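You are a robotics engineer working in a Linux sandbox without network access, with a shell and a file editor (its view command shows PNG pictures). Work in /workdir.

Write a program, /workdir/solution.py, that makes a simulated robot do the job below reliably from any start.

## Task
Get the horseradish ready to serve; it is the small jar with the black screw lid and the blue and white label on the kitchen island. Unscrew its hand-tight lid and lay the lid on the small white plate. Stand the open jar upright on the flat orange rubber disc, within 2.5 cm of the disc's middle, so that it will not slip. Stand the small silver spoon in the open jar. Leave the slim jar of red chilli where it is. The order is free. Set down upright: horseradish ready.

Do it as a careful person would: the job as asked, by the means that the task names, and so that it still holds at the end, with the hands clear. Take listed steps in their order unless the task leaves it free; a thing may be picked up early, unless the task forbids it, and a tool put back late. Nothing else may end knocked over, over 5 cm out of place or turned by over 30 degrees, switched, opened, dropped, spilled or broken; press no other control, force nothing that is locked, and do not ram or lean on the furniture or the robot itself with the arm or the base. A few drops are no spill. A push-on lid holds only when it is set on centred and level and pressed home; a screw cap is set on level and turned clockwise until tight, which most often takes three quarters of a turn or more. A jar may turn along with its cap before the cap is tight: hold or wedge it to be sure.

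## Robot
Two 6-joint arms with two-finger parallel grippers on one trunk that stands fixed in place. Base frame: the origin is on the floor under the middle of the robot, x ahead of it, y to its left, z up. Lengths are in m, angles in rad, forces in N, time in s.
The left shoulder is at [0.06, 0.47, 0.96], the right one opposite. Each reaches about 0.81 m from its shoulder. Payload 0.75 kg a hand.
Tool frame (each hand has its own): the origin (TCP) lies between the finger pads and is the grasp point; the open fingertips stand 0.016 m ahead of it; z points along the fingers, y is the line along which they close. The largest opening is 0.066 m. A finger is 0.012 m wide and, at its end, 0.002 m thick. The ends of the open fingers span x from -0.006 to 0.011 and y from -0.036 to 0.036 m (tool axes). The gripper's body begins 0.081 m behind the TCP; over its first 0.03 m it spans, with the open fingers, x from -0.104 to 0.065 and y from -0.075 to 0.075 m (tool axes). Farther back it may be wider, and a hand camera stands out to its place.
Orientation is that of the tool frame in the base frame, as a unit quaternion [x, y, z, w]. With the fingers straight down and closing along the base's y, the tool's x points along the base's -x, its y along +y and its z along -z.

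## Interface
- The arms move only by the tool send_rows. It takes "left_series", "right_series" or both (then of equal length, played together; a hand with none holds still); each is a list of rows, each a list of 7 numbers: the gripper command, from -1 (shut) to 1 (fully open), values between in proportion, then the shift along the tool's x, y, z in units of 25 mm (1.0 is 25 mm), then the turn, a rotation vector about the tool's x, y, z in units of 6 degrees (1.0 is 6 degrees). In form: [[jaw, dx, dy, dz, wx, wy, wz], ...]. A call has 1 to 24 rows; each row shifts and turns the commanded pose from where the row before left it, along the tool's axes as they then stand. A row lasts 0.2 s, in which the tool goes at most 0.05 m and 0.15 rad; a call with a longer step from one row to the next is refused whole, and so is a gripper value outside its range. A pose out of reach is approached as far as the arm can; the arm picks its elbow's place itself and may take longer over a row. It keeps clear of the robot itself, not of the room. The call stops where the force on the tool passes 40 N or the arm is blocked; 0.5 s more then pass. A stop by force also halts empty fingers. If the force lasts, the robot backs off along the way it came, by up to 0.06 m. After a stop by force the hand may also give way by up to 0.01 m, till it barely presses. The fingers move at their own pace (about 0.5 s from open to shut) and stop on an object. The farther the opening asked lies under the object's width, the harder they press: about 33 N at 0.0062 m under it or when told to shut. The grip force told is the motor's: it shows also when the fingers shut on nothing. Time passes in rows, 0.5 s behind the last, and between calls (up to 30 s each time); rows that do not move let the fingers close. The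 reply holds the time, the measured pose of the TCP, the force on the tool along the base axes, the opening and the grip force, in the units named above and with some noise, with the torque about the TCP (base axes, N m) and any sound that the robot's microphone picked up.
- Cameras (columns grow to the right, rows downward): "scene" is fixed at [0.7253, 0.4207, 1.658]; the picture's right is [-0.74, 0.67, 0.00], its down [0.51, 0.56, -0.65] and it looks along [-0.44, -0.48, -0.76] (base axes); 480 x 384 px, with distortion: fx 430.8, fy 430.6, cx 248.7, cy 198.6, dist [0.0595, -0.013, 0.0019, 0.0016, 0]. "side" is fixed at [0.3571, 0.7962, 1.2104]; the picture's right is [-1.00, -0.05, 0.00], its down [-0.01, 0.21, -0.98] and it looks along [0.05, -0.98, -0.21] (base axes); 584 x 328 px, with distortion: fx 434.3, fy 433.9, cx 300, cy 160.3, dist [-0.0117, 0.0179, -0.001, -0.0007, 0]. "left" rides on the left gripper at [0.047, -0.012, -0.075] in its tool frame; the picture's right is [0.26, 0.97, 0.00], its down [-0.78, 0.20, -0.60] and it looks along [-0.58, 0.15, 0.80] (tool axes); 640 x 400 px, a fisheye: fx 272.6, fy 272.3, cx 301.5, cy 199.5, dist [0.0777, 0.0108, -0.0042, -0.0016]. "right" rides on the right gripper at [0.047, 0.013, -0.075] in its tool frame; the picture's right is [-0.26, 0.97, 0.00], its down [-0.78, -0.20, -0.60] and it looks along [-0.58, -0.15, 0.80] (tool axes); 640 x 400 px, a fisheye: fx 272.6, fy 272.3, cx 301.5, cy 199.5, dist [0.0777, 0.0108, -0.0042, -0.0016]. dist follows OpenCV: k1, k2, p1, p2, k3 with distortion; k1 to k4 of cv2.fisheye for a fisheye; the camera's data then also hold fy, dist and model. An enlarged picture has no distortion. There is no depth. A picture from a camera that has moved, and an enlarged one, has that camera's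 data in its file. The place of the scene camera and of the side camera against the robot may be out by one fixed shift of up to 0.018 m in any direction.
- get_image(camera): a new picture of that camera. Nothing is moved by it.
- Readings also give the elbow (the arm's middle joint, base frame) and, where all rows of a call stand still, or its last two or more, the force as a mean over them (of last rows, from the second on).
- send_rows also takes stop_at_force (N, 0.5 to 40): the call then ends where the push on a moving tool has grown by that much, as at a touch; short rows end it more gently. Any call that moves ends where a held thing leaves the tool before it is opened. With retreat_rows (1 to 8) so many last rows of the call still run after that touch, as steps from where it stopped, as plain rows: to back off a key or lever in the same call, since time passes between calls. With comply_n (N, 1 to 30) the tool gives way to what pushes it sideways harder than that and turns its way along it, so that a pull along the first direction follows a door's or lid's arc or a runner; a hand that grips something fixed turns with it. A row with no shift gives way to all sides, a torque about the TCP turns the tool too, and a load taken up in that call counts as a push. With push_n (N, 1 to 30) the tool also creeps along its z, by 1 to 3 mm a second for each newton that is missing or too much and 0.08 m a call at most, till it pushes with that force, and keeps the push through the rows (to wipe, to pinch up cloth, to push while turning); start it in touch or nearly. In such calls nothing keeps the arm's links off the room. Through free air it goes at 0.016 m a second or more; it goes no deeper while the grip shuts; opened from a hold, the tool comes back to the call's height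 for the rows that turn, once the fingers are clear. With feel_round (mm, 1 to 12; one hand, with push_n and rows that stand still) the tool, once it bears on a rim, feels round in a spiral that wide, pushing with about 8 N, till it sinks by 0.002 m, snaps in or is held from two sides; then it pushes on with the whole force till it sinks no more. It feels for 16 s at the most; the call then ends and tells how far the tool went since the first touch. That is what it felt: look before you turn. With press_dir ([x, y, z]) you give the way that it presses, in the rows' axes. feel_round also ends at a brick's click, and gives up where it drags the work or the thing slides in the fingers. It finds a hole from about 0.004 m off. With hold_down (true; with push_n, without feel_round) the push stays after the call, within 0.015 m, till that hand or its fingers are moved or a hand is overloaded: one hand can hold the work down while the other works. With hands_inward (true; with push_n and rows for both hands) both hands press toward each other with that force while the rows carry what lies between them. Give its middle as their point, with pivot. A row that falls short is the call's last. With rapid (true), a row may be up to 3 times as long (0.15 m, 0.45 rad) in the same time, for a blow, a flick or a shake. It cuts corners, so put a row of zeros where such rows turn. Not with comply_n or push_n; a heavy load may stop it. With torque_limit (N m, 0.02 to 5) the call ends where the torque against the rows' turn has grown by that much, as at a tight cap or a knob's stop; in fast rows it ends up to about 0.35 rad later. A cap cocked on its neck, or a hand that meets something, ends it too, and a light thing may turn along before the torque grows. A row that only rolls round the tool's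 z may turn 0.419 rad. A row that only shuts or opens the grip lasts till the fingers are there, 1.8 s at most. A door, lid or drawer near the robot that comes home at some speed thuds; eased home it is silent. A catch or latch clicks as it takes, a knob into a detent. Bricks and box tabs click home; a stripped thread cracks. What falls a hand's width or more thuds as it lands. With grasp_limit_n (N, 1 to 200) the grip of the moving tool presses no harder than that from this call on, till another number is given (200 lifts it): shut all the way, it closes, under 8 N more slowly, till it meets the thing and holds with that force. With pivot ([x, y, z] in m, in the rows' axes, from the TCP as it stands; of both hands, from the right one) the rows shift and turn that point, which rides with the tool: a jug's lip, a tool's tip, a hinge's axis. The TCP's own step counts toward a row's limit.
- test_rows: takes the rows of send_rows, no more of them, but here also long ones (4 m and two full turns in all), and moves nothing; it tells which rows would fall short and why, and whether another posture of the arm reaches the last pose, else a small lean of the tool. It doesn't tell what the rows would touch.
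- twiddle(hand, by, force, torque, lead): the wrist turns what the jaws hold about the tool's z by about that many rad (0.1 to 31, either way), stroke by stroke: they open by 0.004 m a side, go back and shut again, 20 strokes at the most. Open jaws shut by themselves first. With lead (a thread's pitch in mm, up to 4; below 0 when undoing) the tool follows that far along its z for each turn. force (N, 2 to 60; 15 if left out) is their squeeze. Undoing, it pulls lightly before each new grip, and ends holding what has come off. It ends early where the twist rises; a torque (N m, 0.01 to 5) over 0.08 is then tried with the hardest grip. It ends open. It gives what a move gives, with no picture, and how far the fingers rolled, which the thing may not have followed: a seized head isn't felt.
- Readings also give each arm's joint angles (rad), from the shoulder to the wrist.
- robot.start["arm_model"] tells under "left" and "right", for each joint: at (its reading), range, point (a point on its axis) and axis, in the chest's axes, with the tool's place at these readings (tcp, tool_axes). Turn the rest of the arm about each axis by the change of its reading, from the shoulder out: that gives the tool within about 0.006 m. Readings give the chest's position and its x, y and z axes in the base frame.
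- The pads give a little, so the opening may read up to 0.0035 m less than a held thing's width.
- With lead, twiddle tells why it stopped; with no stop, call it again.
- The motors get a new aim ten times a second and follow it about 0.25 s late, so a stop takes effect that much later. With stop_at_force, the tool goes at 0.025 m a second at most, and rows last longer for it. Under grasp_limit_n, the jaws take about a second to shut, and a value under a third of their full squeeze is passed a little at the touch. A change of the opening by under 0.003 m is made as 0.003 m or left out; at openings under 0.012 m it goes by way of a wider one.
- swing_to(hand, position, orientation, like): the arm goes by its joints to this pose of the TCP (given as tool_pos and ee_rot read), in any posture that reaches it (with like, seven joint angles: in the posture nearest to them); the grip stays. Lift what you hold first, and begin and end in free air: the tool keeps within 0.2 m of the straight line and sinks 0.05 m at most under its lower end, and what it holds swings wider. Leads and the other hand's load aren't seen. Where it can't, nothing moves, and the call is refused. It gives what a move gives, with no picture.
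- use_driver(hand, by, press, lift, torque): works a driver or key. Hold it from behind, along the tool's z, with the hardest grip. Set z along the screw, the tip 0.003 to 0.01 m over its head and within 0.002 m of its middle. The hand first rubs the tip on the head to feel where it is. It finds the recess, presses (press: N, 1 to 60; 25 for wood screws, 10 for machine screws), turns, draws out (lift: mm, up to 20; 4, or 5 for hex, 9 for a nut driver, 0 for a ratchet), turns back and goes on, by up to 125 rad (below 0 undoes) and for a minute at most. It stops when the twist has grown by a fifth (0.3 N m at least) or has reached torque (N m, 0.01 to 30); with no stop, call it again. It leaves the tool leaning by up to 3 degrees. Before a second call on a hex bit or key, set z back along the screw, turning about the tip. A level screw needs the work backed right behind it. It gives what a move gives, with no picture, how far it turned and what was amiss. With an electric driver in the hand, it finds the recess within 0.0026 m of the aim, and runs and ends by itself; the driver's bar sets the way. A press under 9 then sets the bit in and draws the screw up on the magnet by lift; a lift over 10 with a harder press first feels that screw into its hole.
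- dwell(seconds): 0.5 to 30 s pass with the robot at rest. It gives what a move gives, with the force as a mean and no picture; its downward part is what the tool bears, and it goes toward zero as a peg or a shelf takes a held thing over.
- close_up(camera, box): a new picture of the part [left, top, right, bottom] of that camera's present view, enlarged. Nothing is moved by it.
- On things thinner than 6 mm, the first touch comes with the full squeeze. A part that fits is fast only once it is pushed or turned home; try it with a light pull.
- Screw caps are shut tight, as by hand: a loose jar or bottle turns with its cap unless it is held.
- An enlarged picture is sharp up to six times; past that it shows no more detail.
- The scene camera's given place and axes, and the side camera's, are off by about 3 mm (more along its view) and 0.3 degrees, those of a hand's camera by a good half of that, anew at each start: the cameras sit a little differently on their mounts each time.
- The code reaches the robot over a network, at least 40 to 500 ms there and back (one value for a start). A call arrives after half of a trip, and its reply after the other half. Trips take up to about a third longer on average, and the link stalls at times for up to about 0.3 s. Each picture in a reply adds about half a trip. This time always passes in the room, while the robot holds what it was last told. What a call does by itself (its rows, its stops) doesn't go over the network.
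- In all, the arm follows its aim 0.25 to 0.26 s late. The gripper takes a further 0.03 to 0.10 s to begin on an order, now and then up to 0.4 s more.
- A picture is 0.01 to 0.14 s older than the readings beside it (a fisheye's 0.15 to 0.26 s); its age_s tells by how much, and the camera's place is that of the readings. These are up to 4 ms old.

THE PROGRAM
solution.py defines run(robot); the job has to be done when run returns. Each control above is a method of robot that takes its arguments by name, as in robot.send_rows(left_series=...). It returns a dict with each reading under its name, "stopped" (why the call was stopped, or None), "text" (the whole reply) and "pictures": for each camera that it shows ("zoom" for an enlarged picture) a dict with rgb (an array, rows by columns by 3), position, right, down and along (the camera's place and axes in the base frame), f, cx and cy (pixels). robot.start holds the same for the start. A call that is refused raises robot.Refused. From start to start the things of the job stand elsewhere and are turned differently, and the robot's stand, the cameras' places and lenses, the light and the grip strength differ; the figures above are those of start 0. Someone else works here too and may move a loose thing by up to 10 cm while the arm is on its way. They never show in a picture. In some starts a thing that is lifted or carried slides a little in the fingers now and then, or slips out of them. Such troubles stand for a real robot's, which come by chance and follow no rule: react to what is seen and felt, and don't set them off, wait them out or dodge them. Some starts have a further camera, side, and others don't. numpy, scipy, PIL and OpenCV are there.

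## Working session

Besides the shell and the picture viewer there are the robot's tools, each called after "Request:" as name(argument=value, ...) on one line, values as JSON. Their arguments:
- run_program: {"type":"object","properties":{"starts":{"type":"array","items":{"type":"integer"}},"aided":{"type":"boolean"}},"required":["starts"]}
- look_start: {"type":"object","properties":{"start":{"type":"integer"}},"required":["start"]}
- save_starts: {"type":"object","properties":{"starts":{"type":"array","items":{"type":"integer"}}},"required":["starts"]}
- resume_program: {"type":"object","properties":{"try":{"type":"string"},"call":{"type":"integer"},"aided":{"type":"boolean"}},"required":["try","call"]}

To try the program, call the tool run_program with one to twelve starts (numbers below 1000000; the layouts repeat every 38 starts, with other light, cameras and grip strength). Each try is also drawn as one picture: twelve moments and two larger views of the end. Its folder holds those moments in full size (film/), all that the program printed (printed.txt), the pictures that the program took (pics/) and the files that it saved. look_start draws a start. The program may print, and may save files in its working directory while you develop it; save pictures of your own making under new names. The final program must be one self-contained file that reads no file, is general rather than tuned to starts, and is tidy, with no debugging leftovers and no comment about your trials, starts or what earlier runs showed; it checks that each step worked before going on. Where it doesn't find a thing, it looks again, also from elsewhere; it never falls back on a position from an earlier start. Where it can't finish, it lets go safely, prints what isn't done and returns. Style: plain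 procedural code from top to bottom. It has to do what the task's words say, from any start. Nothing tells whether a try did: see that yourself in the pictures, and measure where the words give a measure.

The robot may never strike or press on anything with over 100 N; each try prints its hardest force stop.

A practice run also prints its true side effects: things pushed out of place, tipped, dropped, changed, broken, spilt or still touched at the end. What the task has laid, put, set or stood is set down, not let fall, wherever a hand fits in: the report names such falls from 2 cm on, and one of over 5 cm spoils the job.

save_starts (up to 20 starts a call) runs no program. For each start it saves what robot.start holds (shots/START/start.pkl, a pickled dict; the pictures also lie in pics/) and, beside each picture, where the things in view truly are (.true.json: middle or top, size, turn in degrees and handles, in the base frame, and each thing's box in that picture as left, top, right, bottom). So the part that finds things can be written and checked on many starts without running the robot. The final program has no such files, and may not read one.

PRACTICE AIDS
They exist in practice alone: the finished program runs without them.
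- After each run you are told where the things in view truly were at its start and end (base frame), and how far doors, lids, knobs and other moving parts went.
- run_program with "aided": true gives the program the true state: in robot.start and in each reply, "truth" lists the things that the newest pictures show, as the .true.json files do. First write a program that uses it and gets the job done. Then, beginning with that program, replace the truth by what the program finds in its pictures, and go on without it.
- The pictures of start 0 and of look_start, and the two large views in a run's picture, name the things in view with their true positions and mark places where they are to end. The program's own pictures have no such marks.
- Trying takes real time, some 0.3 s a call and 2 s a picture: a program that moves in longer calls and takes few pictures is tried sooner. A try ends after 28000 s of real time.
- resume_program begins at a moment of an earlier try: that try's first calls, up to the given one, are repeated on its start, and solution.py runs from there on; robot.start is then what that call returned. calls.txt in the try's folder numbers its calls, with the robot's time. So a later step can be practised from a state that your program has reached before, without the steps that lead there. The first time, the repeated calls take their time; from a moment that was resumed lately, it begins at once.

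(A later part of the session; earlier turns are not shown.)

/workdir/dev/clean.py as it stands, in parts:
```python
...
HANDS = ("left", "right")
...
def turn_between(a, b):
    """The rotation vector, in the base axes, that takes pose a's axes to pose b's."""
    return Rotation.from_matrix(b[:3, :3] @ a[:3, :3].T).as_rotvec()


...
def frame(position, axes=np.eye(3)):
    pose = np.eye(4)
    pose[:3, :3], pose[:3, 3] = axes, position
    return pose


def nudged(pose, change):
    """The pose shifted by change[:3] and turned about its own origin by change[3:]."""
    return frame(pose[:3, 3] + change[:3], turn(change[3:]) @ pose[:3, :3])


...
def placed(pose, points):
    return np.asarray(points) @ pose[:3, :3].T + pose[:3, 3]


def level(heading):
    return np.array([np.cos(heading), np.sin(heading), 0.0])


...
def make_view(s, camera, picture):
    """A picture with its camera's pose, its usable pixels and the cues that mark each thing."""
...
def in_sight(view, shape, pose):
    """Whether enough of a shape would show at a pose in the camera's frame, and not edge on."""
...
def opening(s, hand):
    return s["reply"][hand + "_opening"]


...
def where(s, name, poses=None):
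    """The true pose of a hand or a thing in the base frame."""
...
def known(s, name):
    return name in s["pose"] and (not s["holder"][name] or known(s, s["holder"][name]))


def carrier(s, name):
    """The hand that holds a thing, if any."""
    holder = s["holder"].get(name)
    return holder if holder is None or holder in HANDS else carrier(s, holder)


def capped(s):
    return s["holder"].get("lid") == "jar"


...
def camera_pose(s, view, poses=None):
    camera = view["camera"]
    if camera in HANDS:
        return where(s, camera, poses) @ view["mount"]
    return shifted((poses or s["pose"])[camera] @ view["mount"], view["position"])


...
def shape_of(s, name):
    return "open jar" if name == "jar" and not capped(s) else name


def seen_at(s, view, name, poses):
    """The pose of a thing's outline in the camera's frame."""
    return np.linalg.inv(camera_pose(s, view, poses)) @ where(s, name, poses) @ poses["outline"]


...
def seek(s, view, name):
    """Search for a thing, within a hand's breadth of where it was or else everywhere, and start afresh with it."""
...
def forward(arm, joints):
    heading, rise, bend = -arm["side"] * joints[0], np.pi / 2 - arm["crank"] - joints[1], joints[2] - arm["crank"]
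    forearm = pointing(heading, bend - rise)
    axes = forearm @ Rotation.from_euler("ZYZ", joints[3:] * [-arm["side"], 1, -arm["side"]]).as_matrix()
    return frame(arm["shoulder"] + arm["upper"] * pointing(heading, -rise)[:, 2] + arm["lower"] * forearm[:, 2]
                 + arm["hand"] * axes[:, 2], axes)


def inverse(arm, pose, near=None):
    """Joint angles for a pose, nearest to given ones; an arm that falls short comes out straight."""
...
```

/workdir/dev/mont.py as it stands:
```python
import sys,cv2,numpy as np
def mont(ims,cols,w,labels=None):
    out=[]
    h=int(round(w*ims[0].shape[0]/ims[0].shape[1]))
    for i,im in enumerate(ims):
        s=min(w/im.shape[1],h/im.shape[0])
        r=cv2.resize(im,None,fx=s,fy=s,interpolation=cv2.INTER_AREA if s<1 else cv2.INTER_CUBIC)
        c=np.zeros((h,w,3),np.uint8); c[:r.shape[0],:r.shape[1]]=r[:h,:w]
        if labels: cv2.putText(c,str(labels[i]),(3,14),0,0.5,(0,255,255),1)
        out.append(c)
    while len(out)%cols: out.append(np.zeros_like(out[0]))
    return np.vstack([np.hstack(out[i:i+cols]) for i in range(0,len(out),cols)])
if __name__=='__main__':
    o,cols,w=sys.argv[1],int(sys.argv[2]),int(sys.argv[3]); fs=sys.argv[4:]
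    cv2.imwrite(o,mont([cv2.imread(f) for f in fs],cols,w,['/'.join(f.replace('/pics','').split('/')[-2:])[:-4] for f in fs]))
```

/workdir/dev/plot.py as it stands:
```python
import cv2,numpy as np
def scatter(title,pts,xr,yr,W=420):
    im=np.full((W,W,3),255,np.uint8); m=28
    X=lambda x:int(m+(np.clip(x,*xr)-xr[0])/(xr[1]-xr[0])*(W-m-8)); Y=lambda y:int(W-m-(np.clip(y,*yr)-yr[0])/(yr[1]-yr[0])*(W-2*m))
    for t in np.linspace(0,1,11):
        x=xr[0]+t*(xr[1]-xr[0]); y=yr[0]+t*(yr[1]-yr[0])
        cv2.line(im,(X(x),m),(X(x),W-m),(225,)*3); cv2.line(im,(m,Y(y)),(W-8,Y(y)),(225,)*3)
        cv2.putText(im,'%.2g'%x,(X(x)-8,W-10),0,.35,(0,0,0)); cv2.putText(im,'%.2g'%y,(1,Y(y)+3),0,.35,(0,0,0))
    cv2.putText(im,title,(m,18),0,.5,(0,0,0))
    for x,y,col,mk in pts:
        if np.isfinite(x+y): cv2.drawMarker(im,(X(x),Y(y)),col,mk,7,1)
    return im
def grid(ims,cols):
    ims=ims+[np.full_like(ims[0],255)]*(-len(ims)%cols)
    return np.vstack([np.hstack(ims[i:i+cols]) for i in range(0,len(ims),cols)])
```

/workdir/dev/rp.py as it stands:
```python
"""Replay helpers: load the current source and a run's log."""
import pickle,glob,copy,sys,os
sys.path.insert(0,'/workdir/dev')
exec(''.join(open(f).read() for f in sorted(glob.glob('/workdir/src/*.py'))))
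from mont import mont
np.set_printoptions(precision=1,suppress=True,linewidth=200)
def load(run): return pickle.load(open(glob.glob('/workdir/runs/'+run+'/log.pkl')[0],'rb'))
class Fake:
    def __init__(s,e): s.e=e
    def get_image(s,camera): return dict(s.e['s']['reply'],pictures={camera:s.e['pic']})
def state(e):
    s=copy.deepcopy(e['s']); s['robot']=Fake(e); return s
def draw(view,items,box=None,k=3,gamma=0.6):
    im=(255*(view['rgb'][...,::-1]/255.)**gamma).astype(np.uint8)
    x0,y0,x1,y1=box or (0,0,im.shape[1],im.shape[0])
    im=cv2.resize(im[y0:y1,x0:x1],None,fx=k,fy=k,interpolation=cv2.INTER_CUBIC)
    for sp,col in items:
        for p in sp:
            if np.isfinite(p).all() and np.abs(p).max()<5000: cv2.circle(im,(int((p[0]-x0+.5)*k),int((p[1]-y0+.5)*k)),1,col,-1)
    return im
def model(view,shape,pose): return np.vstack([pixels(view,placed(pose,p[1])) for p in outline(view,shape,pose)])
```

View /workdir/dev/m1.png

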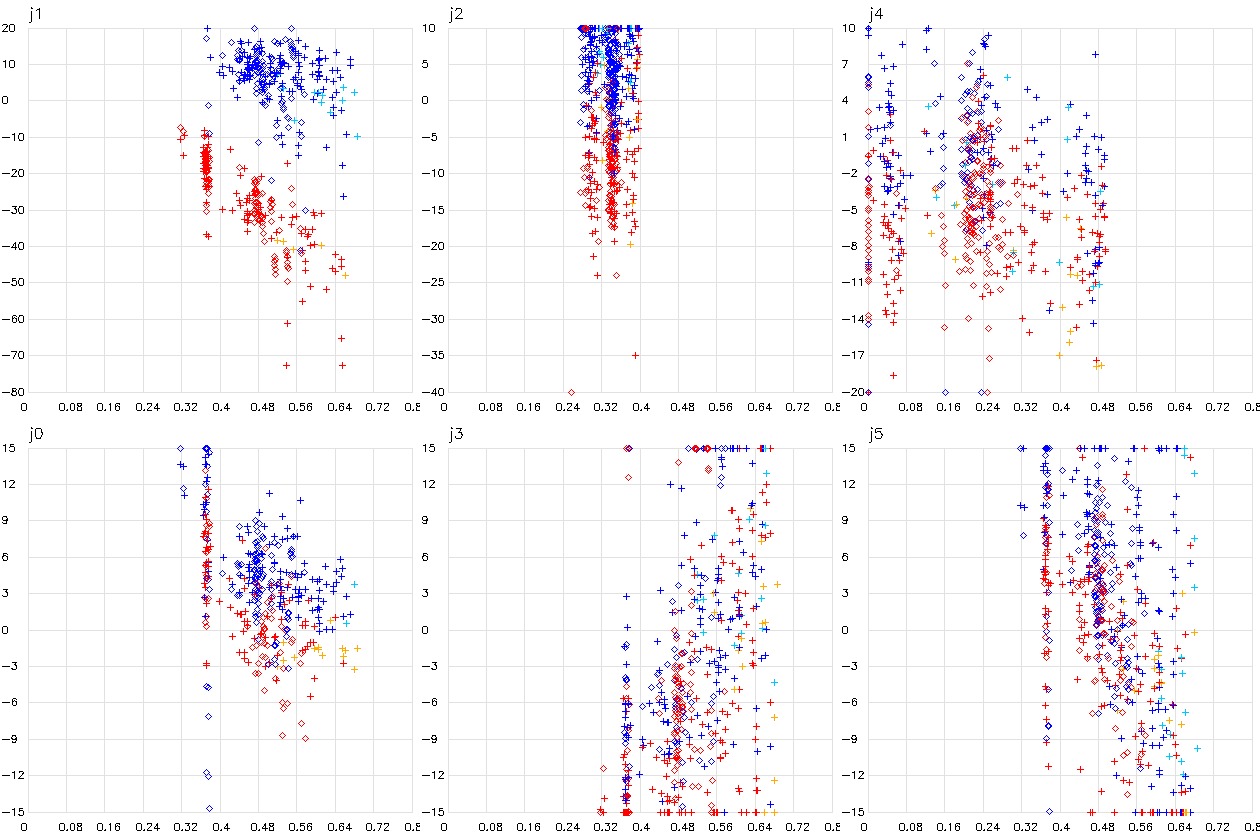

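View /workdir/dev/o1.png

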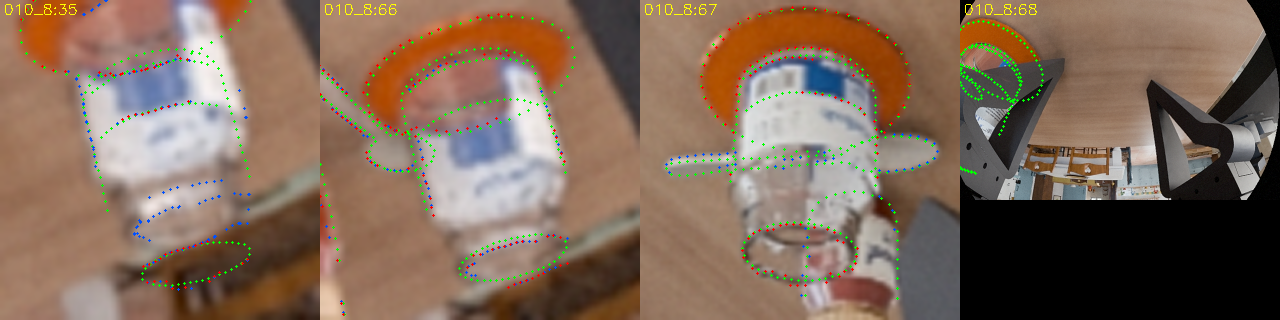

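```bash
cd /workdir/dev; export OMP_NUM_THREADS=1; cat > m3.py <<'E'
from rp import *
from scipy.optimize import least_squares
rows=pickle.load(open('m1.pkl','rb'))
out={}
for run in sorted({m['run'] for m in rows}):
    e=[x for x in load(run) if 'step' in x][0]['s']
    for hand in HANDS:
        R=[m for m in rows if m['run']==run and m['hand']==hand and not(run.endswith('t10') and hand=='left' and m['call']>76)]
        S=e['aim'][hand]; arm=R[0]['arm']
        P=[forward(arm,m['aims'][-2]) for m in R]
        way=[np.sign(m['aims'][-2]-m['aims'][-1]) for m in R]
        def res(x):
            T=nudged(S,x[:6])@np.linalg.inv(S)
            r=np.array([inverse(arm,T@p,m['after'])-m['after']-w*np.array([x[6],0,x[7],x[8],x[9],x[10]])-[0,0,x[11],0,x[12],0] for p,m,w in zip(P,R,way)])
            return np.r_[(r[:,[0,2,3,4,5]]*1000).ravel(),x[:3]*200]
        r0=res(np.zeros(13)); f=least_squares(res,np.zeros(13),loss='soft_l1',f_scale=2)
        rot=turn_between(S,frame(np.zeros(3),np.diag([-1.,1,-1])))
        print(run[9:],hand[0],len(R),'start->down',rot*1000,'fit',f.x[:6]*1000,'fr',f.x[6:]*1000,'mad %.1f -> %.1f'%(np.median(np.abs(r0)),np.median(np.abs(f.fun))))
E
python3 m3.py
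```

```text
10 l 10 start->down [-10.  -8.   4.] fit [ -2.3   4.   10.9 -25.5 -18.2  -0.2] fr [  2.4   6.6   8.4   3.9  10.3 -10.1  -5.7] mad 5.5 -> 1.9
10 r 20 start->down [ 8. -4.  0.] fit [ 2.   0.9 -5.   2.6  3.2 -4.3] fr [  1.9   6.4   0.5   3.2  -0.2   8.7 -17.6] mad 4.2 -> 1.3
11 l 21 start->down [-14.  -8.   0.] fit [ -2.    3.4  11.1 -19.9 -19.2  -0.5] fr [ 1.2  9.1  2.   5.2  3.3 -7.3 -0.2] mad 6.2 -> 2.8
11 r 25 start->down [10. -6. -2.] fit [-0.4 -2.   5.7 12.6 -3.1  0.8] fr [ 1.9  8.5  0.8  0.6  2.1 -5.3  0.4] mad 6.1 -> 1.8
12 l 30 start->down [-10.  -6.   2.] fit [ -1.9   2.9   8.4 -17.8 -10.6  -3.6] fr [ 2.4  8.3  9.   3.5  7.5 -9.9  2.3] mad 5.1 -> 2.1
12 r 31 start->down [10. -6.  0.] fit [ -0.9  -2.    6.9  18.3 -13.    1.3] fr [ 1.9  7.2  1.   4.   1.3 -5.6 -2.2] mad 5.4 -> 2.1
13 l 34 start->down [-8. -8.  2.] fit [ -0.3   1.6   7.8 -13.5  -9.6  -2.3] fr [  2.1   6.7   1.4   2.7   4.8 -10.6   2.1] mad 5.5 -> 2.3
13 r 18 start->down [ 8. -6.  0.] fit [-2.3 -2.8  6.2 12.3 -7.6  1.1] fr [ 3.9  8.4  1.2  5.3  1.2  0.6 -0.3] mad 5.9 -> 1.9
17 l 25 start->down [-8. -6.  2.] fit [ -2.    1.8   6.9 -12.7 -16.6  -2.1] fr [ 1.5  5.8  4.4  1.9  3.1 -7.1  1.3] mad 3.5 -> 1.8
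17 r 27 start->down [12. -6. -2.] fit [ 0.1 -2.2  6.4 16.8 -5.7  0.3] fr [ 2.7  6.8  3.   2.7  4.  -6.3 -3.6] mad 6.0 -> 1.7
21 l 31 start->down [-8. -8.  2.] fit [ -2.4   1.8   9.3 -15.  -23.   -1.2] fr [ 3.5  7.6  2.7  3.8  6.4 -8.9  1.7] mad 4.9 -> 2.4
21 r 24 start->down [ 8. -6.  0.] fit [-0.8 -2.   7.  12.7 -8.   0.6] fr [ 1.5  5.6  1.1  2.9  0.7 -6.7  1. ] mad 4.0 -> 1.6
27 l 36 start->down [-10.  -6.   2.] fit [ -0.4   1.6   7.2 -12.6  -9.1  -1.1] fr [  2.5   6.2   2.8   3.2   4.6 -10.9   1.4] mad 5.6 -> 2.2
27 r 21 start->down [-22. -20.   0.] fit [  0.1   1.5   2.7 -17.1  -2.1  -0.9] fr [ 2.6  3.3  0.3  4.9  1.8  0.7 -5.1] mad 6.1 -> 1.8
3 l 33 start->down [-10.  -6.   2.] fit [ -0.1   1.6   6.3 -11.3  -3.6  -3.6] fr [ 1.1  6.2  1.6  3.2  4.3 -9.2  2.5] mad 5.4 -> 2.2
3 r 18 start->down [10. -6.  0.] fit [-0.   0.1  1.2  6.5 -2.4 -1. ] fr [ 2.5  8.1  3.2  3.5  0.  -3.  -2.3] mad 3.1 -> 1.2
4 l 29 start->down [-10.  -6.   0.] fit [ -0.1   1.7   5.  -10.3  -5.2  -0.8] fr [ 2.7  7.4  3.2  1.7  3.4 -7.8  1.1] mad 4.6 -> 2.1
4 r 21 start->down [10. -6.  0.] fit [ 0.1 -1.4  5.6 10.7 -4.4  1.6] fr [ 2.5  4.5  1.1  0.9  4.  -7.8  1.5] mad 5.8 -> 1.6
7 l 27 start->down [-10.  -6.   0.] fit [ -1.    1.9   7.4 -15.1 -11.2  -0.9] fr [  2.1   8.1   1.4   2.6   2.  -10.7   1.9] mad 4.3 -> 1.9
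7 r 24 start->down [ 8. -6. -2.] fit [ -2.5  -2.    5.4  13.1 -13.6  -0.2] fr [ 3.2  5.2  1.8  2.2  5.   2.3 -9.4] mad 4.0 -> 1.8
8 l 43 start->down [-8. -4. -2.] fit [  0.    1.6   3.  -10.7  -3.8  -1. ] fr [ 2.6  7.6  2.8  4.   3.  -5.1  0.2] mad 6.1 -> 1.9
8 r 21 start->down [10. -6. -2.] fit [ -0.1  -2.3  10.5  16.5 -11.6   0.1] fr [  2.4   8.8  -0.3   3.3   0.2 -19.5   7.1] mad 5.5 -> 2.0
9 l 43 start->down [-8. -6.  2.] fit [ -3.    3.3  11.4 -20.9 -23.3   0.7] fr [ 1.5 11.8  6.4  4.6 10.7 -9.7 -1.7] mad 7.2 -> 3.3
9 r 28 start->down [-20. -18.   2.] fit [  2.    3.3   2.4 -16.5  -0.1  -1. ] fr [  2.9   6.5   1.2  -0.4   3.6 -13.8  -2.4] mad 7.8 -> 2.1
```

```bash
cd /workdir/dev; export OMP_NUM_THREADS=1; cat > m2.py <<'E'
from rp import *
from plot import *
rows=pickle.load(open('m1.pkl','rb'))
def reach(m,q):
    arm=m['arm']; P=forward(arm,q); rise=np.pi/2-arm['crank']-q[1]; d=level(-arm['side']*q[0])
    el=arm['upper']*np.cos(rise); wr=(P[:3,3]-arm['hand']*P[:3,2]-arm['shoulder'])@d; hd=(P[:3,3]-0.09*P[:3,2]-arm['shoulder'])@d
    return el,wr,hd
T={}
for run in sorted({m['run'] for m in rows}):
    e=[x for x in load(run) if 'step' in x][0]['s']
    for h in HANDS:
        S=e['aim'][h]; side=e['arm'][h]['side']
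        T[run,h]=frame(S[:3,3]+[-.0005,side*.0016,.005],np.diag([-1.,1,-1]))@np.linalg.inv(S)
        if run[-2:] in('t9','27','t3'): print(run,h,np.round(e['joints'][h],3).tolist(),S[:3,3]*1000)
print(e['arm'][h]['range'].round(2).tolist())
rows=[m for m in rows if not(m['run'].endswith('t10') and m['hand']=='left' and m['call']>76)]
for m in rows:
    m['true']=np.array([inverse(m['arm'],T[m['run'],m['hand']]@forward(m['arm'],a),a) for a in m['aims']]); m['reach']=reach(m,m['after'])
pickle.dump(rows,open('m2.pkl','wb'))
ims=[]
for j,yr in((1,(-80,20)),(2,(-40,10)),(4,(-20,10)),(0,(-15,15)),(3,(-15,15)),(5,(-15,15))):
    pts=[]
    for m in rows:
        A=m['true']; d=m['after'][j]-m['before'][j]
        if len(A)<5: continue
        last=A[-4,j]-A[max(len(A)-7,0),j]
        if abs(d)<0.004 or abs(last)<0.002: continue
        el,wr,hd=reach(m,m['after']); x={1:hd,2:hd-el,4:(hd-wr)*5}.get(j,hd)
        col=((255,0,0) if last>0 else (0,0,255)) if 'jar' not in m['load'] else ((255,200,0) if last>0 else (0,170,255))
        pts.append((x,1000*(A[-2,j]-m['after'][j]),col,cv2.MARKER_CROSS if m['hand']=='left' else cv2.MARKER_DIAMOND))
    ims.append(scatter('j%d'%j,pts,(0,.8),yr,340))
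cv2.imwrite('m1.png',grid(ims,3))
for m in rows:
    e=(forward(m['arm'],m['after'])[:3,3]-forward(m['arm'],m['goal'])[:3,3])*1000
    if e[2]<-12: print(m['run'][9:],m['call'],m['hand'][0],m['load'],'z %.0f'%(m['z']*1000),e,'joint',(m['after']-m['goal'])*1000,'lead',m['lead'][1]*1000,'reach %.2f'%m['reach'][2])
E
python3 m2.py
```

```text
010_start27 left [1.05, 0.335, 0.851, 0.0, 1.968, 1.048] [ 274.1   96.5 1137. ]
010_start27 right [-0.813, -0.255, 1.601, 0.001, 1.825, -0.813] [ 244.7 -665.1 1132.6]
010_start3 left [1.049, 0.298, 0.908, 0.0, 1.947, 1.047] [ 270.9  103.7 1136.7]
010_start3 right [0.864, 0.101, 1.107, -0.002, 1.945, 0.863] [ 299.  -190.4 1159.2]
010_start9 left [1.06, 0.433, 0.69, 0.001, 2.028, 1.059] [ 279.    78.6 1137.4]
010_start9 right [-0.789, -0.252, 1.578, 0.001, 1.842, -0.786] [ 249.6 -660.3 1138.3]
[[-3.05, 3.05], [-1.82, 1.22], [0.03, 3.11], [-3.05, 3.05], [-1.83, 2.2], [-3.05, 3.05]]
10 69 r [] z 984 [ -6.2  -0.9 -26.8] joint [ -0.2 -16.8 144.4  -7.9 -32.7 -12.4] lead [-34.    0.1] reach 0.54
8 157 l [] z 924 [ -9.9   3.4 -19.4] joint [  8.6 -10.5  96.7  -4.7  -5.1   6.6] lead [-21.2   2. ] reach 0.56
8 159 l [] z 963 [ -5.8   4.7 -36.5] joint [  2.7  -4.  156.3  -0.4 -38.9   7.8] lead [-21.2   2. ] reach 0.54
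8 167 l [] z 921 [-10.9   3.6 -22.1] joint [ 8.8 19.1 47.8 -5.2 25.3  2.8] lead [-17.4   4.1] reach 0.56
8 169 l [] z 970 [ -7.8   3.1 -25.9] joint [  7.1  55.3  -0.2 -12.3  48.7  -7.5] lead [-17.4   4.1] reach 0.54
8 177 l [] z 922 [-10.4   3.6 -20.8] joint [ 9.  16.1 48.9 -7.8 23.1  6.7] lead [-18.1   3.7] reach 0.56
8 179 l [] z 963 [ -7.2   4.2 -34.6] joint [ 6.  25.  94.3 -8.5  1.3  4.5] lead [-18.1   3.7] reach 0.54
8 187 l [] z 918 [-10.9   3.1 -24.5] joint [10.2 11.  72.5 -5.9 10.3  7.8] lead [-20.9   2.2] reach 0.56
8 189 l [] z 961 [ -8.5   2.1 -32.8] joint [10.1 40.3 56.5 -9.7 19.8 -1.6] lead [-20.9   2.2] reach 0.54
```

View /workdir/dev/m1.png

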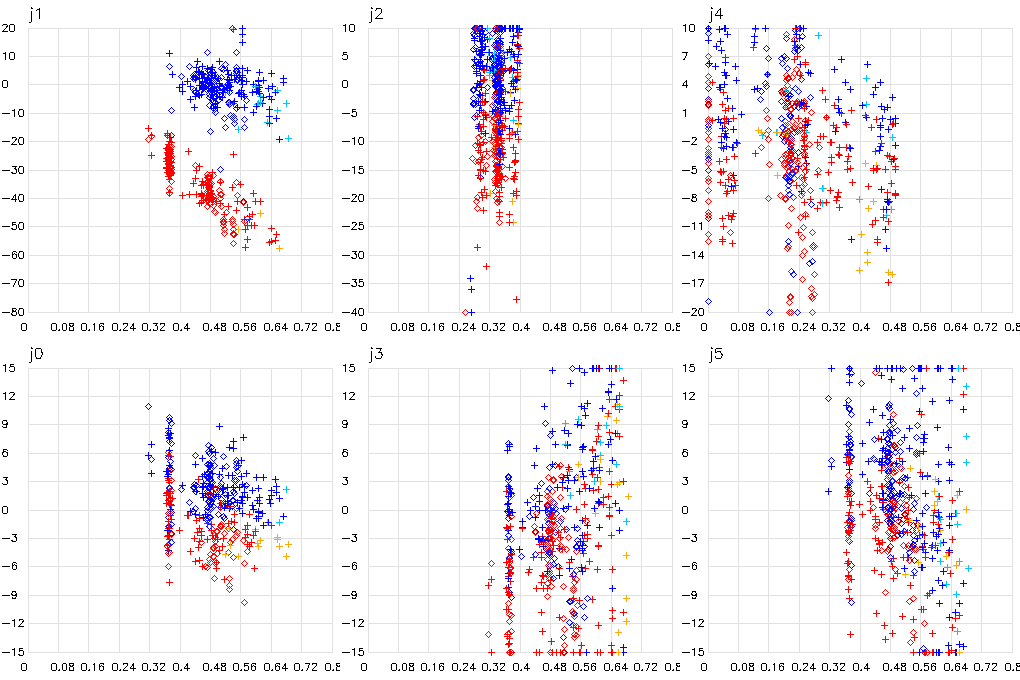

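```bash
cd /workdir; sed -n '/#64 /,/== spoon_to_jar/p' runs/010_start10/log.txt | cut -c1-150 | tr -s ' '; cd dev; cat > t7.py <<'E'
from rp import *
M=pickle.load(open('/workdir/runs/010_start10/moves.pkl','rb'))
np.set_printoptions(precision=3)
for m in M:
    if 'aims' in m and m['call'] in(69,): print(m['call'],m['before'],m['goal'],m['after'],m['t']-m['t0']); print(m['aims'])
    if 'aims' in m and m['call'] in(74,75,76,77,78,79,81): print(m['call'],m['after'],np.round(m['force']))
E
python3 t7.py
```

```text
L21 #64 t147 s | plate+71 disc+90 ojar-35/24/34 lid-42 spoon+80 chill+75 | ERR jar[4.7 -1.5 1.7] t0 lid[5.4 -2.2 0.4] t1
 #65 right 7 at [546.1 -298.4 926.7] op 49.6 other [478.5 -155.1 934.6] op 55.8
 settle right True calls 1 err [0.1 -1.1 1.2] [-0.1 0.2 -0.0]
 #66 right 8 at [546.4 -298.9 923.8] op 49.6 other [478.4 -155.1 934.4] op 55.8
 #67 right 5 at [546.6 -298.8 924.0] op 49.6 other [478.3 -155.2 934.5] op 55.8
 #68 right 1 at [546.9 -298.4 924.2] op 61.7 other [478.3 -155.2 934.5] op 55.8
 #69 right 12 at [555.7 -324.0 984.4] op 61.7 other [478.2 -155.2 934.5] op 55.8
 #70 right 1 at [555.3 -323.8 979.8] op 65.7 other [478.2 -155.2 934.5] op 55.8
L22 #71 t164 r | plate+97 ojar+60/8/67 lid+87 | inn[-0.6 0.8 1.7 -0.3 -0.0 0.2] ERR jar[3.7 -1.8 2.3] t0
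== jar_to_disc #71
 #72 right 19 at [397.7 -232.9 1123.0] op 65.7 other [477.5 -155.5 935.1] op 55.8
L23 #73 t171 r | plate+89 disc+62 ojar+36/16/50 lid+83 chill+71 | inn[2.6 -0.1 1.3 -0.1 -0.2 -0.4] ERR jar[4.1 -1.2 2.3] t0
 #74 left 20 at [587.4 -83.0 947.3] op 55.8 other [400.1 -232.8 1124.4] op 65.7
L24 #75 t179 l | disc+75 ojar+46/77/57 chill+71 | inn[-0.3 -0.5 0.0 0.1 -0.1 -0.0] ERR jar[5.1 -1.4 1.3] t2
 still_holds -> True
L25 #76 t179 r | plate+93 disc+61 ojar+39/35/67 lid+82 chill-36 | inn[0.1 0.1 0.1 -0.0 0.0 0.0] ERR jar[4.8 -1.1 1.5] t2
 >> #77 STOP row 5 (left hand): the force on the tool passed its limit at 40 
 #77 left 5 at [586.2 -83.5 937.5] op 55.8 other [399.8 -232.3 1124.8] op 65.7
 settle left False calls 1 err [-0.3 -1.7 -5.7] [0.3 0.4 -0.1]
 #78 left 8 at [586.6 -85.1 937.5] op 55.8 other [399.9 -232.3 1124.7] op 65.7
 #79 left 5 at [586.6 -85.2 938.2] op 55.8 other [399.9 -232.3 1124.7] op 65.7
 #80 left 1 at [587.0 -85.9 943.4] op 65.7 other [399.9 -232.3 1124.6] op 65.7
 >> #81 STOP row 4 (left hand): the force on the tool passed its limit at 40 
 #81 left 11 at [581.8 -80.7 942.9] op 65.7 other [399.9 -232.3 1124.6] op 65.7
 #82 left 10 at [541.5 -39.1 981.4] op 65.7 other [399.9 -232.3 1124.6] op 65.7
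 #83 left 1 at [541.4 -39.2 981.5] op 65.7 other [399.9 -232.3 1124.5] op 65.7
L26 #84 t195 l | disc+53 ojar+79/82/50 chill+86 | inn[-0.2 1.1 -0.9 0.3 0.0 0.3] ERR jar[3.9 -0.8 0.4] t0
== survey #84
L28 #85 t195 s | plate+86 disc+75 ojar+54/32/70 lid-43 spoon+69 chill+73 | ERR jar[2.7 -1.5 0.5] t0
L29 #86 t195 r | plate+93 disc+69 ojar+59/38/46 lid+85 chill+59 | inn[-0.1 -0.1 -0.3 -0.0 0.0 0.0] ERR jar[2.9 -1.2 0.6] t0
 #87 left 24 at [402.4 231.3 1120.2] op 65.7 other [399.5 -232.1 1124.0] op 65.7
L30 #88 t206 l | disc+60 ojar+20/39/42 spoon+79 chill+56 | inn[-0.5 1.6 0.9 -0.3 -0.1 -0.1] ERR jar[2.6 -0.9 0.6] t0
== spoon_to_jar #88
69 [ 0.205  0.756  0.918  0.37   1.667 -2.012] [ 0.156  0.975  0.203  0.428  2.144 -1.857] [ 0.155  0.958  0.348  0.42   2.111 -1.87 ] 3.200000000000017
[[ 0.204  0.756  0.916  0.364  1.663 -2.012]
 [ 0.198  0.762  0.876  0.364  1.698 -2.006]
 [ 0.191  0.769  0.832  0.365  1.735 -1.998]
 [ 0.184  0.779  0.783  0.369  1.774 -1.99 ]
 [ 0.179  0.793  0.717  0.372  1.824 -1.976]
 [ 0.173  0.813  0.639  0.377  1.881 -1.959]
 [ 0.167  0.844  0.539  0.385  1.947 -1.937]
 [ 0.161  0.902  0.385  0.4    2.037 -1.903]
 [ 0.155  0.975  0.291  0.424  2.14  -1.857]
 [ 0.155  0.975  0.291  0.424  2.14  -1.857]
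 [ 0.155  0.975  0.291  0.424  2.14  -1.857]
 [ 0.158  0.958  0.291  0.421  2.136 -1.859]]
74 [ 0.839  1.074  0.504 -0.103  0.532  0.082] [ 17. -18.  -1.]
77 [ 0.84   1.045  0.618 -0.124  0.41   0.106] [-20.  23.  -3.]
78 [ 0.84   1.046  0.623 -0.122  0.386  0.104] [-5.  7.  3.]
79 [ 0.84   1.049  0.614 -0.115  0.397  0.102] [-22.  26.  -2.]
81 [ 0.84   0.999  0.696 -0.122  0.368  0.102] [-22.  28.  -0.]
```

```bash
cd /workdir/dev; export OMP_NUM_THREADS=1; cat > k1.py <<'E'
"""True place of carried things in the hand's frame (mm) at each look, to spot slides."""
from rp import *
TR={'horseradish jar':'jar','lid':'lid','coffee spoon':'spoon'}
for f in sorted(glob.glob('/workdir/runs/%s_*/log.pkl'%sys.argv[1])):
    out={}
    for e in pickle.load(open(f,'rb')):
        if 'pic' not in e: continue
        s=state(e); s['pose']=e['after']; s['holder']=e['holder']
        for t in e['truth']:
            n=TR.get(t['name']); h=s['holder'].get(n)
            if h in HANDS:
                v=placed(np.linalg.inv(where(s,h)),t['centre'])*1000; out.setdefault(n,[]).append(np.r_[v,opening(s,h)*1000])
    print(f.split('/')[-2][9:],' '.join('%s %s +-%s'%(n,np.round(v[0]).astype(int),np.round(np.ptp(v,axis=0)).astype(int)) for n,v in out.items()))
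E
python3 k1.py 010; grep -h "L.*spoon\[" ../runs/010_start{3,21,13}/log.txt | sed 's/|.*ERR//' | cut -c1-90 | tail -14; sed -n '/== spoon_to_jar #111/,/== spoon_to_jar #123/p' ../runs/010_start9/log.txt | cut -c1-150 | tr -s ' '
```

```text
10 jar [-6 -4 -9 56] +-[2 2 1 0] lid [-4 -1 12 50] +-[1 2 1 0] spoon [-43  -4  29  10] +-[3 7 3 0]
11 jar [-11  -5  -6  59] +-[4 2 3 0] lid [-1  4 13 49] +-[2 1 2 0] spoon [-44  -4  22  10] +-[3 6 2 0]
12 jar [-9 -5 -8 57] +-[4 3 3 0] lid [-5  3 13 49] +-[1 0 2 0] spoon [-39  -4  26  10] +-[6 4 4 0]
13 jar [-12  -3  -6  58] +-[4 3 4 1] lid [ 0  2  8 49] +-[2 2 2 0] spoon [-43   0  25  10] +-[2 3 2 0]
17 jar [ -7  -8 -10  56] +-[3 3 2 0] lid [-5  5 13 50] +-[2 2 3 0] spoon [-37  -6  27  10] +-[8 8 7 0]
21 jar [-11   0  -5  56] +-[3 4 2 0] lid [ 2 -1  9 49] +-[2 3 2 0] spoon [-42  -1  32  10] +-[6 2 4 0]
27 jar [-12  -5  -3  58] +-[4 3 5 1] lid [ 2  4  6 50] +-[3 1 3 0] spoon [-49  -2  24  10] +-[7 7 4 0]
3 jar [-10  -7  -7  59] +-[5 3 3 0] lid [-5  1 14 49] +-[2 3 1 0] spoon [-42  -6  24  10] +-[4 7 4 0]
4 jar [-11  -4  -7  58] +-[3 2 5 0] lid [-1  3 12 49] +-[0 2 1 0] spoon [-43  -4  26  10] +-[2 5 2 0]
7 jar [-11   0  -5  57] +-[4 2 4 0] lid [ 1  2  9 49] +-[0 3 2 0] spoon [-40  -3  26  10] +-[5 1 3 0]
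8 jar [-10  -7  -6  58] +-[4 4 5 0] lid [ 0 -1 12 49] +-[2 2 0 0] spoon [-43  -5  27  10] +-[3 8 3 0]
9 jar [-12  -5   0  58] +-[3 3 3 0] lid [ 5  4  6 49] +-[1 1 2 0] spoon [-46  -3  26  10] +-[ 6 10  2  0]
L43 #124 t283 r  jar[0.3 -1.0 0.3] t0 spoon[0.5 -0.9 1.0] t90
L44 #125 t283 s  jar[0.3 -0.9 0.3] t0 spoon[0.5 -0.8 1.0] t90
L45 #129 t296 r  jar[0.4 -1.0 0.2] t0 spoon[0.1 -1.4 1.6] t89
L34 #102 t221 l  jar[0.9 0.0 0.5] t0 spoon[1.6 2.8 -0.4] t0
L35 #104 t225 r  jar[1.3 -0.4 0.5] t0 spoon[2.2 3.7 -0.2] t0
L36 #107 t236 l  jar[1.3 -0.4 0.5] t0 spoon[-4.1 0.3 2.2] t90
L37 #108 t236 r  jar[0.6 0.1 0.5] t0 spoon[-0.7 -1.0 1.1] t90
L38 #114 t248 l  jar[0.6 0.1 0.5] t0 spoon[-0.4 -0.8 2.6] t89
L39 #115 t248 r  jar[0.6 -0.2 0.6] t0 spoon[-0.3 -0.6 2.5] t89
L40 #116 t248 s  jar[0.5 -0.3 0.6] t0 spoon[-0.4 -0.7 2.6] t89
L41 #120 t258 l  jar[0.5 -0.3 0.6] t0 spoon[-0.7 -1.1 2.8] t89
L42 #121 t258 r  jar[0.6 -0.4 0.6] t0 spoon[-0.6 -1.2 2.5] t89
L43 #122 t258 s  jar[0.4 -0.5 0.6] t0 spoon[-0.8 -1.3 1.5] t89
L44 #125 t268 r  jar[0.3 -0.6 0.6] t0 spoon[-0.8 -1.1 2.9] t90
== spoon_to_jar #111
 plan_spoon_way -> 0.90 -50.0 10.0
 plan_spoon_way -> 0.95 -50.0 5.0
 plan_spoon_way -> 0.96 -60.0 5.0
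 plan_spoon_way -> 1.00 -55.0 0.0
 #112 left 17 at [576.7 262.1 990.7] op 65.9 other [400.3 -231.7 1125.1] op 65.9
L35 #113 t250 l | disc+64 ojar+26/47/30 spoon+84 | inn[-2.8 2.4 -0.7 -0.5 -0.0 -0.2] ERR jar[5.9 6.3 0.5] t0
 ** #114 spoon MOVED [570.0 190.0 903.0] [517.0 248.0 903.0] yaw -92.0 tilt 0
 #114 left 8 at [577.1 245.2 939.6] op 65.9 other [400.1 -231.7 1125.0] op 65.9
 #115 left 5 at [574.6 244.7 940.1] op 65.9 other [400.1 -231.7 1125.1] op 65.9
 settle left True calls 2 err [0.5 0.9 -0.2] [-0.4 -0.7 0.2]
L36 #116 t255 l MISSED {'spoon'} | disc+67 ojar+42/56/70 spoon- | inn[1.1 -1.3 -1.3 -0.2 0.2 0.1] ERR jar[6.1 6.2 0.5] t0 spoon[58.0 -51.3 -0.3] t0
 close_in -> False
 #117 left 11 at [575.2 261.7 1032.5] op 65.9 other [400.2 -231.9 1125.1] op 65.9
 #118 left 1 at [575.1 261.7 1032.4] op 65.9 other [400.2 -231.9 1125.2] op 65.9
== survey #118
L38 #119 t262 s | plate+92 disc+52 ojar+73/0/55 lid+50 spoon- chill-42 | ERR jar[6.5 6.2 0.4] t0 spoon[58.1 -51.3 -0.3] t0
L39 #120 t262 r | plate+95 disc+50 ojar+43/27/42 lid+77 chill+61 | inn[0.1 -0.3 0.2 0.0 0.0 0.0] ERR jar[6.5 6.4 0.4] t0 spoon[58.2 -51.2 -0.3] t0
 #121 left 16 at [398.2 232.8 1128.4] op 65.9 other [400.5 -232.5 1125.6] op 65.9
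L40 #122 t270 l | disc+59 ojar+52/42/37 spoon- | inn[-0.2 1.3 1.0 0.1 0.2 0.2] ERR jar[6.8 6.1 0.5] t0 spoon[58.5 -51.3 -0.3] t0
== find left spoon #122
L41 #123 t270 l | disc+62 ojar+57/45/34 spoon+80 | inn[-0.1 0.3 0.9 -0.0 0.1 0.0] ERR jar[7.0 5.9 0.5] t0
== spoon_to_jar #123
```

```bash
cd /workdir/dev; export OMP_NUM_THREADS=1; cat > s4.py <<'E'
"""Quality of every seek candidate (true or false) in logged looks."""
from rp import *
import rp
part=int(sys.argv[1]); out=[]
real=rp.trace
for k,f in enumerate(sorted(glob.glob('/workdir/runs/0[01][09]_*/log.pkl'))):
    if k%2!=part: continue
    last={}; run=f.split('/')[-2]
    for i,e in enumerate(pickle.load(open(f,'rb'))):
        if 'pic' not in e or (run=='010_start8' and i>34): continue
        s0=state(e); cam=e['camera']; key=s0['joints'][cam] if cam in HANDS else s0['joints']['left']
        if cam in last and np.abs(last[cam]-key).max()<.15: continue
        last[cam]=key
        v=make_view(s0,cam,e['pic']); s0['pose']=dict(e['after']); s0['holder']=dict(e['holder']); s0['cov']=e['cov'].copy(); del s0['robot']
        truth={t['name']:t['centre'] for t in e['truth']}
        for n in ('jar','spoon','disc','plate','lid'):
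            s=copy.deepcopy(s0)
            if not known(s,n) or carrier(s,n) or s['holder'].get(n): continue
            P=where(s,n); C=camera_pose(s,v); m='lid' if n=='jar' and capped(s) else n
            if n=='spoon' and 'coffee spoon' in truth and np.linalg.norm(P[:2,3]-truth['coffee spoon'][:2])>.015: continue
            vis=in_sight(v,shape_of(s,m),seen_at(s,v,m,s['pose'])); got=[]
            def spy(view,shape,guess,cov,needed):
                fit=real(view,shape,guess,cov,0)
                if fit: got.append((fit['quality'],np.linalg.norm((C@fit['pose'])[:2,3]-P[:2,3]),np.linalg.norm(guess[:3,3]),fit['shares'],abs(turn_between(P,C@fit['pose'])[2])))
            rp.trace=spy; seek(s,v,n)
            out.append(dict(run=run,i=i,cam=cam,shape=shape_of(s,n),vis=vis,dist=np.linalg.norm(P[:3,3]-C[:3,3]),got=got))
pickle.dump(out,open('s4_%d.pkl'%part,'wb'))
E
cat > s5.py <<'E'
import pickle,numpy as np
np.set_printoptions(precision=2,suppress=True,linewidth=200)
O=pickle.load(open('s4_0.pkl','rb'))+pickle.load(open('s4_1.pkl','rb'))
bad=lambda o,g: g[1]>.015 or (o['shape']=='spoon' and g[4]>.3)
for sh in('jar','open jar','spoon','disc','plate','lid'):
  for nm,sel in(('near',lambda o:o['cam']!='scene' and o['dist']<.3),('far',lambda o:o['cam']!='scene' and o['dist']>=.3),('scene',lambda o:o['cam']=='scene')):
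    A=[o for o in O if o['shape']==sh and sel(o)]
    T=[max([g[0] for g in o['got'] if not bad(o,g)],default=0) for o in A if o['vis']]
    F=sorted([(round(float(g[0]),2),o['run'][2:3]+o['run'][9:]+':%d'%o['i']) for o in A for g in o['got'] if bad(o,g)],reverse=True)
    if A: print(sh,nm,len(T),'true',np.percentile(T,[5,25,50,75]) if T else '','false',len(F),F[:4])
E
time (python3 s4.py 0 & python3 s4.py 1; wait); python3 s5.py
```

```text
jar near 14 true [0.84 0.87 0.9  0.92] false 2 [(0.54, '914:4'), (0.41, '04:4')]
jar far 14 true [0.51 0.86 0.89 0.92] false 1 [(0.24, '09:3')]
open jar near 25 true [0.   0.5  0.8  0.89] false 38 [(0.56, '04:26'), (0.53, '09:30'), (0.51, '03:26'), (0.51, '012:26')]
open jar far 81 true [0.   0.52 0.66 0.79] false 82 [(0.81, '914:31'), (0.8, '011:32'), (0.68, '09:40'), (0.67, '017:35')]
open jar scene 42 true [0.   0.   0.   0.63] false 78 [(0.72, '07:40'), (0.69, '07:48'), (0.66, '027:46'), (0.65, '027:54')]
spoon near 33 true [0.78 0.85 0.88 0.91] false 51 [(0.71, '09:35'), (0.69, '027:31'), (0.67, '914:31'), (0.67, '011:32')]
spoon far 39 true [0.63 0.73 0.77 0.8 ] false 108 [(0.79, '011:18'), (0.67, '021:22'), (0.63, '012:18'), (0.61, '92:23')]
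spoon scene 37 true [0.   0.75 0.81 0.87] false 71 [(0.57, '017:1'), (0.52, '027:21'), (0.51, '013:28'), (0.5, '013:21')]
disc near 77 true [0.   0.   0.   0.76] false 1 [(0.37, '021:33')]
disc far 147 true [0.   0.   0.   0.89] false 22 [(0.58, '03:56'), (0.54, '03:37'), (0.52, '03:31'), (0.52, '021:32')]
disc scene 71 true [0.   0.   0.66 0.94] false 0 []
plate near 16 true [0.92 0.94 0.95 0.98] false 0 []
plate far 62 true [0.   0.   0.94 0.96] false 26 [(0.55, '027:51'), (0.42, '011:45'), (0.33, '017:48'), (0.31, '012:31')]
plate scene 65 true [0.   0.68 0.85 0.93] false 33 [(0.27, '027:34'), (0.26, '09:25'), (0.25, '027:54'), (0.24, '027:46')]
lid near 14 true [0.8  0.83 0.84 0.87] false 2 [(0.39, '027:22'), (0.33, '021:22')]
lid far 41 true [0.   0.75 0.85 0.9 ] false 38 [(0.96, '021:37'), (0.52, '010:50'), (0.39, '021:32'), (0.38, '012:45')]
lid scene 40 true [0.   0.5  0.59 0.72] false 36 [(0.36, '017:43'), (0.36, '010:40'), (0.33, '013:40'), (0.32, '04:48')]
real	6m47.934s
user	12m5.552s
sys	0m52.615s
```

```bash
cd /workdir/dev; export OMP_NUM_THREADS=1; cat > s6.py <<'E'
import pickle,numpy as np
O=pickle.load(open('s4_0.pkl','rb'))+pickle.load(open('s4_1.pkl','rb'))
bad=lambda o,g: g[1]>.015 or (o['shape']=='spoon' and g[4]>.3)
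for o in O:
    for k,g in enumerate(o['got']):
        if g[0]>.57:
            if bad(o,g): print(o['shape'],o['run'][2:3]+o['run'][9:],o['i'],o['cam'][0],'vis' if o['vis'] else 'hid','q%.2f off%.0f d%.2f yaw%.1f'%(g[0],g[1]*1000,g[2],g[4]),np.round(g[3]*100).astype(int),'later',['%.2f'%h[0] for h in o['got'][k+1:] if not bad(o,h)])
            break
E
python3 s6.py; cat s2.py
```

```text
open jar 914 31 l vis q0.81 off52 d0.30 yaw0.5 [48 21 92] later []
open jar 914 50 l vis q0.61 off17 d0.52 yaw0.6 [32 62 29] later []
spoon 012 18 r hid q0.63 off115 d0.48 yaw1.6 [63] later []
open jar 012 31 l vis q0.65 off55 d0.39 yaw0.0 [54 38 37] later []
open jar 017 35 l vis q0.67 off43 d0.28 yaw0.3 [35  7 92] later ['0.91']
open jar 027 34 s vis q0.65 off15 d1.09 yaw0.9 [68 11 51] later ['0.62']
open jar 027 46 s vis q0.66 off20 d1.08 yaw0.9 [72  7 52] later ['0.56']
spoon 92 23 r hid q0.61 off42 d0.52 yaw0.1 [61] later []
spoon 011 18 r hid q0.59 off127 d0.48 yaw1.5 [59] later []
open jar 011 32 l vis q0.80 off45 d0.29 yaw0.5 [67 10 82] later []
open jar 013 31 l vis q0.58 off16 d0.35 yaw0.0 [50 32 33] later []
spoon 021 22 r hid q0.67 off33 d0.53 yaw0.0 [67] later []
lid 021 37 l vis q0.96 off25 d0.49 yaw1.0 [96] later []
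open jar 03 32 l vis q0.63 off47 d0.31 yaw0.4 [39  5 82] later ['0.80']
disc 03 56 l vis q0.58 off27 d0.46 yaw0.0 [58] later []
open jar 07 40 s vis q0.72 off19 d0.87 yaw0.0 [58 23 63] later []
open jar 07 48 s vis q0.69 off16 d0.87 yaw0.0 [62 27 50] later []
open jar 09 35 l vis q0.61 off153 d0.47 yaw0.3 [22 42 58] later []
"""s2.py run:index:thing ... draws what seek tried."""
from rp import *
import rp
ims=[]; labs=[]; cache={}
if os.path.exists('o1.png'): os.remove('o1.png')
for a in sys.argv[1:]:
    run,i,n=a.split(':')
    if run not in cache: cache[run]=pickle.load(open('replay_%s.pkl'%run[1:],'rb')) if run[0]=='r' else load(run.replace('_','_start'))
    e=cache[run][int(i)]; s=state(e); v=make_view(s,e['camera'],e['pic']); s['pose']=dict(e['after']); s['holder']=dict(e['holder'])
    if 'cov' in e: s['cov']=e['cov'].copy()
    fits=[]; ob=rp.believable
    def bel(sh,f,*k): ok=ob(sh,f,*k); fits.append((sh,ok,f)); return ok
    rp.believable=bel
    if known(s,n) and (n!='jar' or capped(s)): forget(s,n)
    seek(s,v,n); rp.believable=ob
    ims.append(draw(v,[(model(v,sh,f['pose']),(0,255,0) if ok else (255,80,0)) for sh,ok,f in fits if f],None,1,0.8)); labs.append(a+' '+' '.join('%.2f'%f['quality'] if f else '-' for _,_,f in fits))
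cv2.imwrite('o1.png',mont(ims,3,560,labs))
```

```bash
cd /workdir/dev; export OMP_NUM_THREADS=1; sed -i 's/mont(ims,3,560,labs)/mont(ims,3,480,labs)/' s2.py; python3 s2.py 010_12:18:spoon 010_11:18:spoon 010_21:22:spoon 010_11:32:jar 010_17:35:jar 010_9:35:jar
```

```text
(no output)
```

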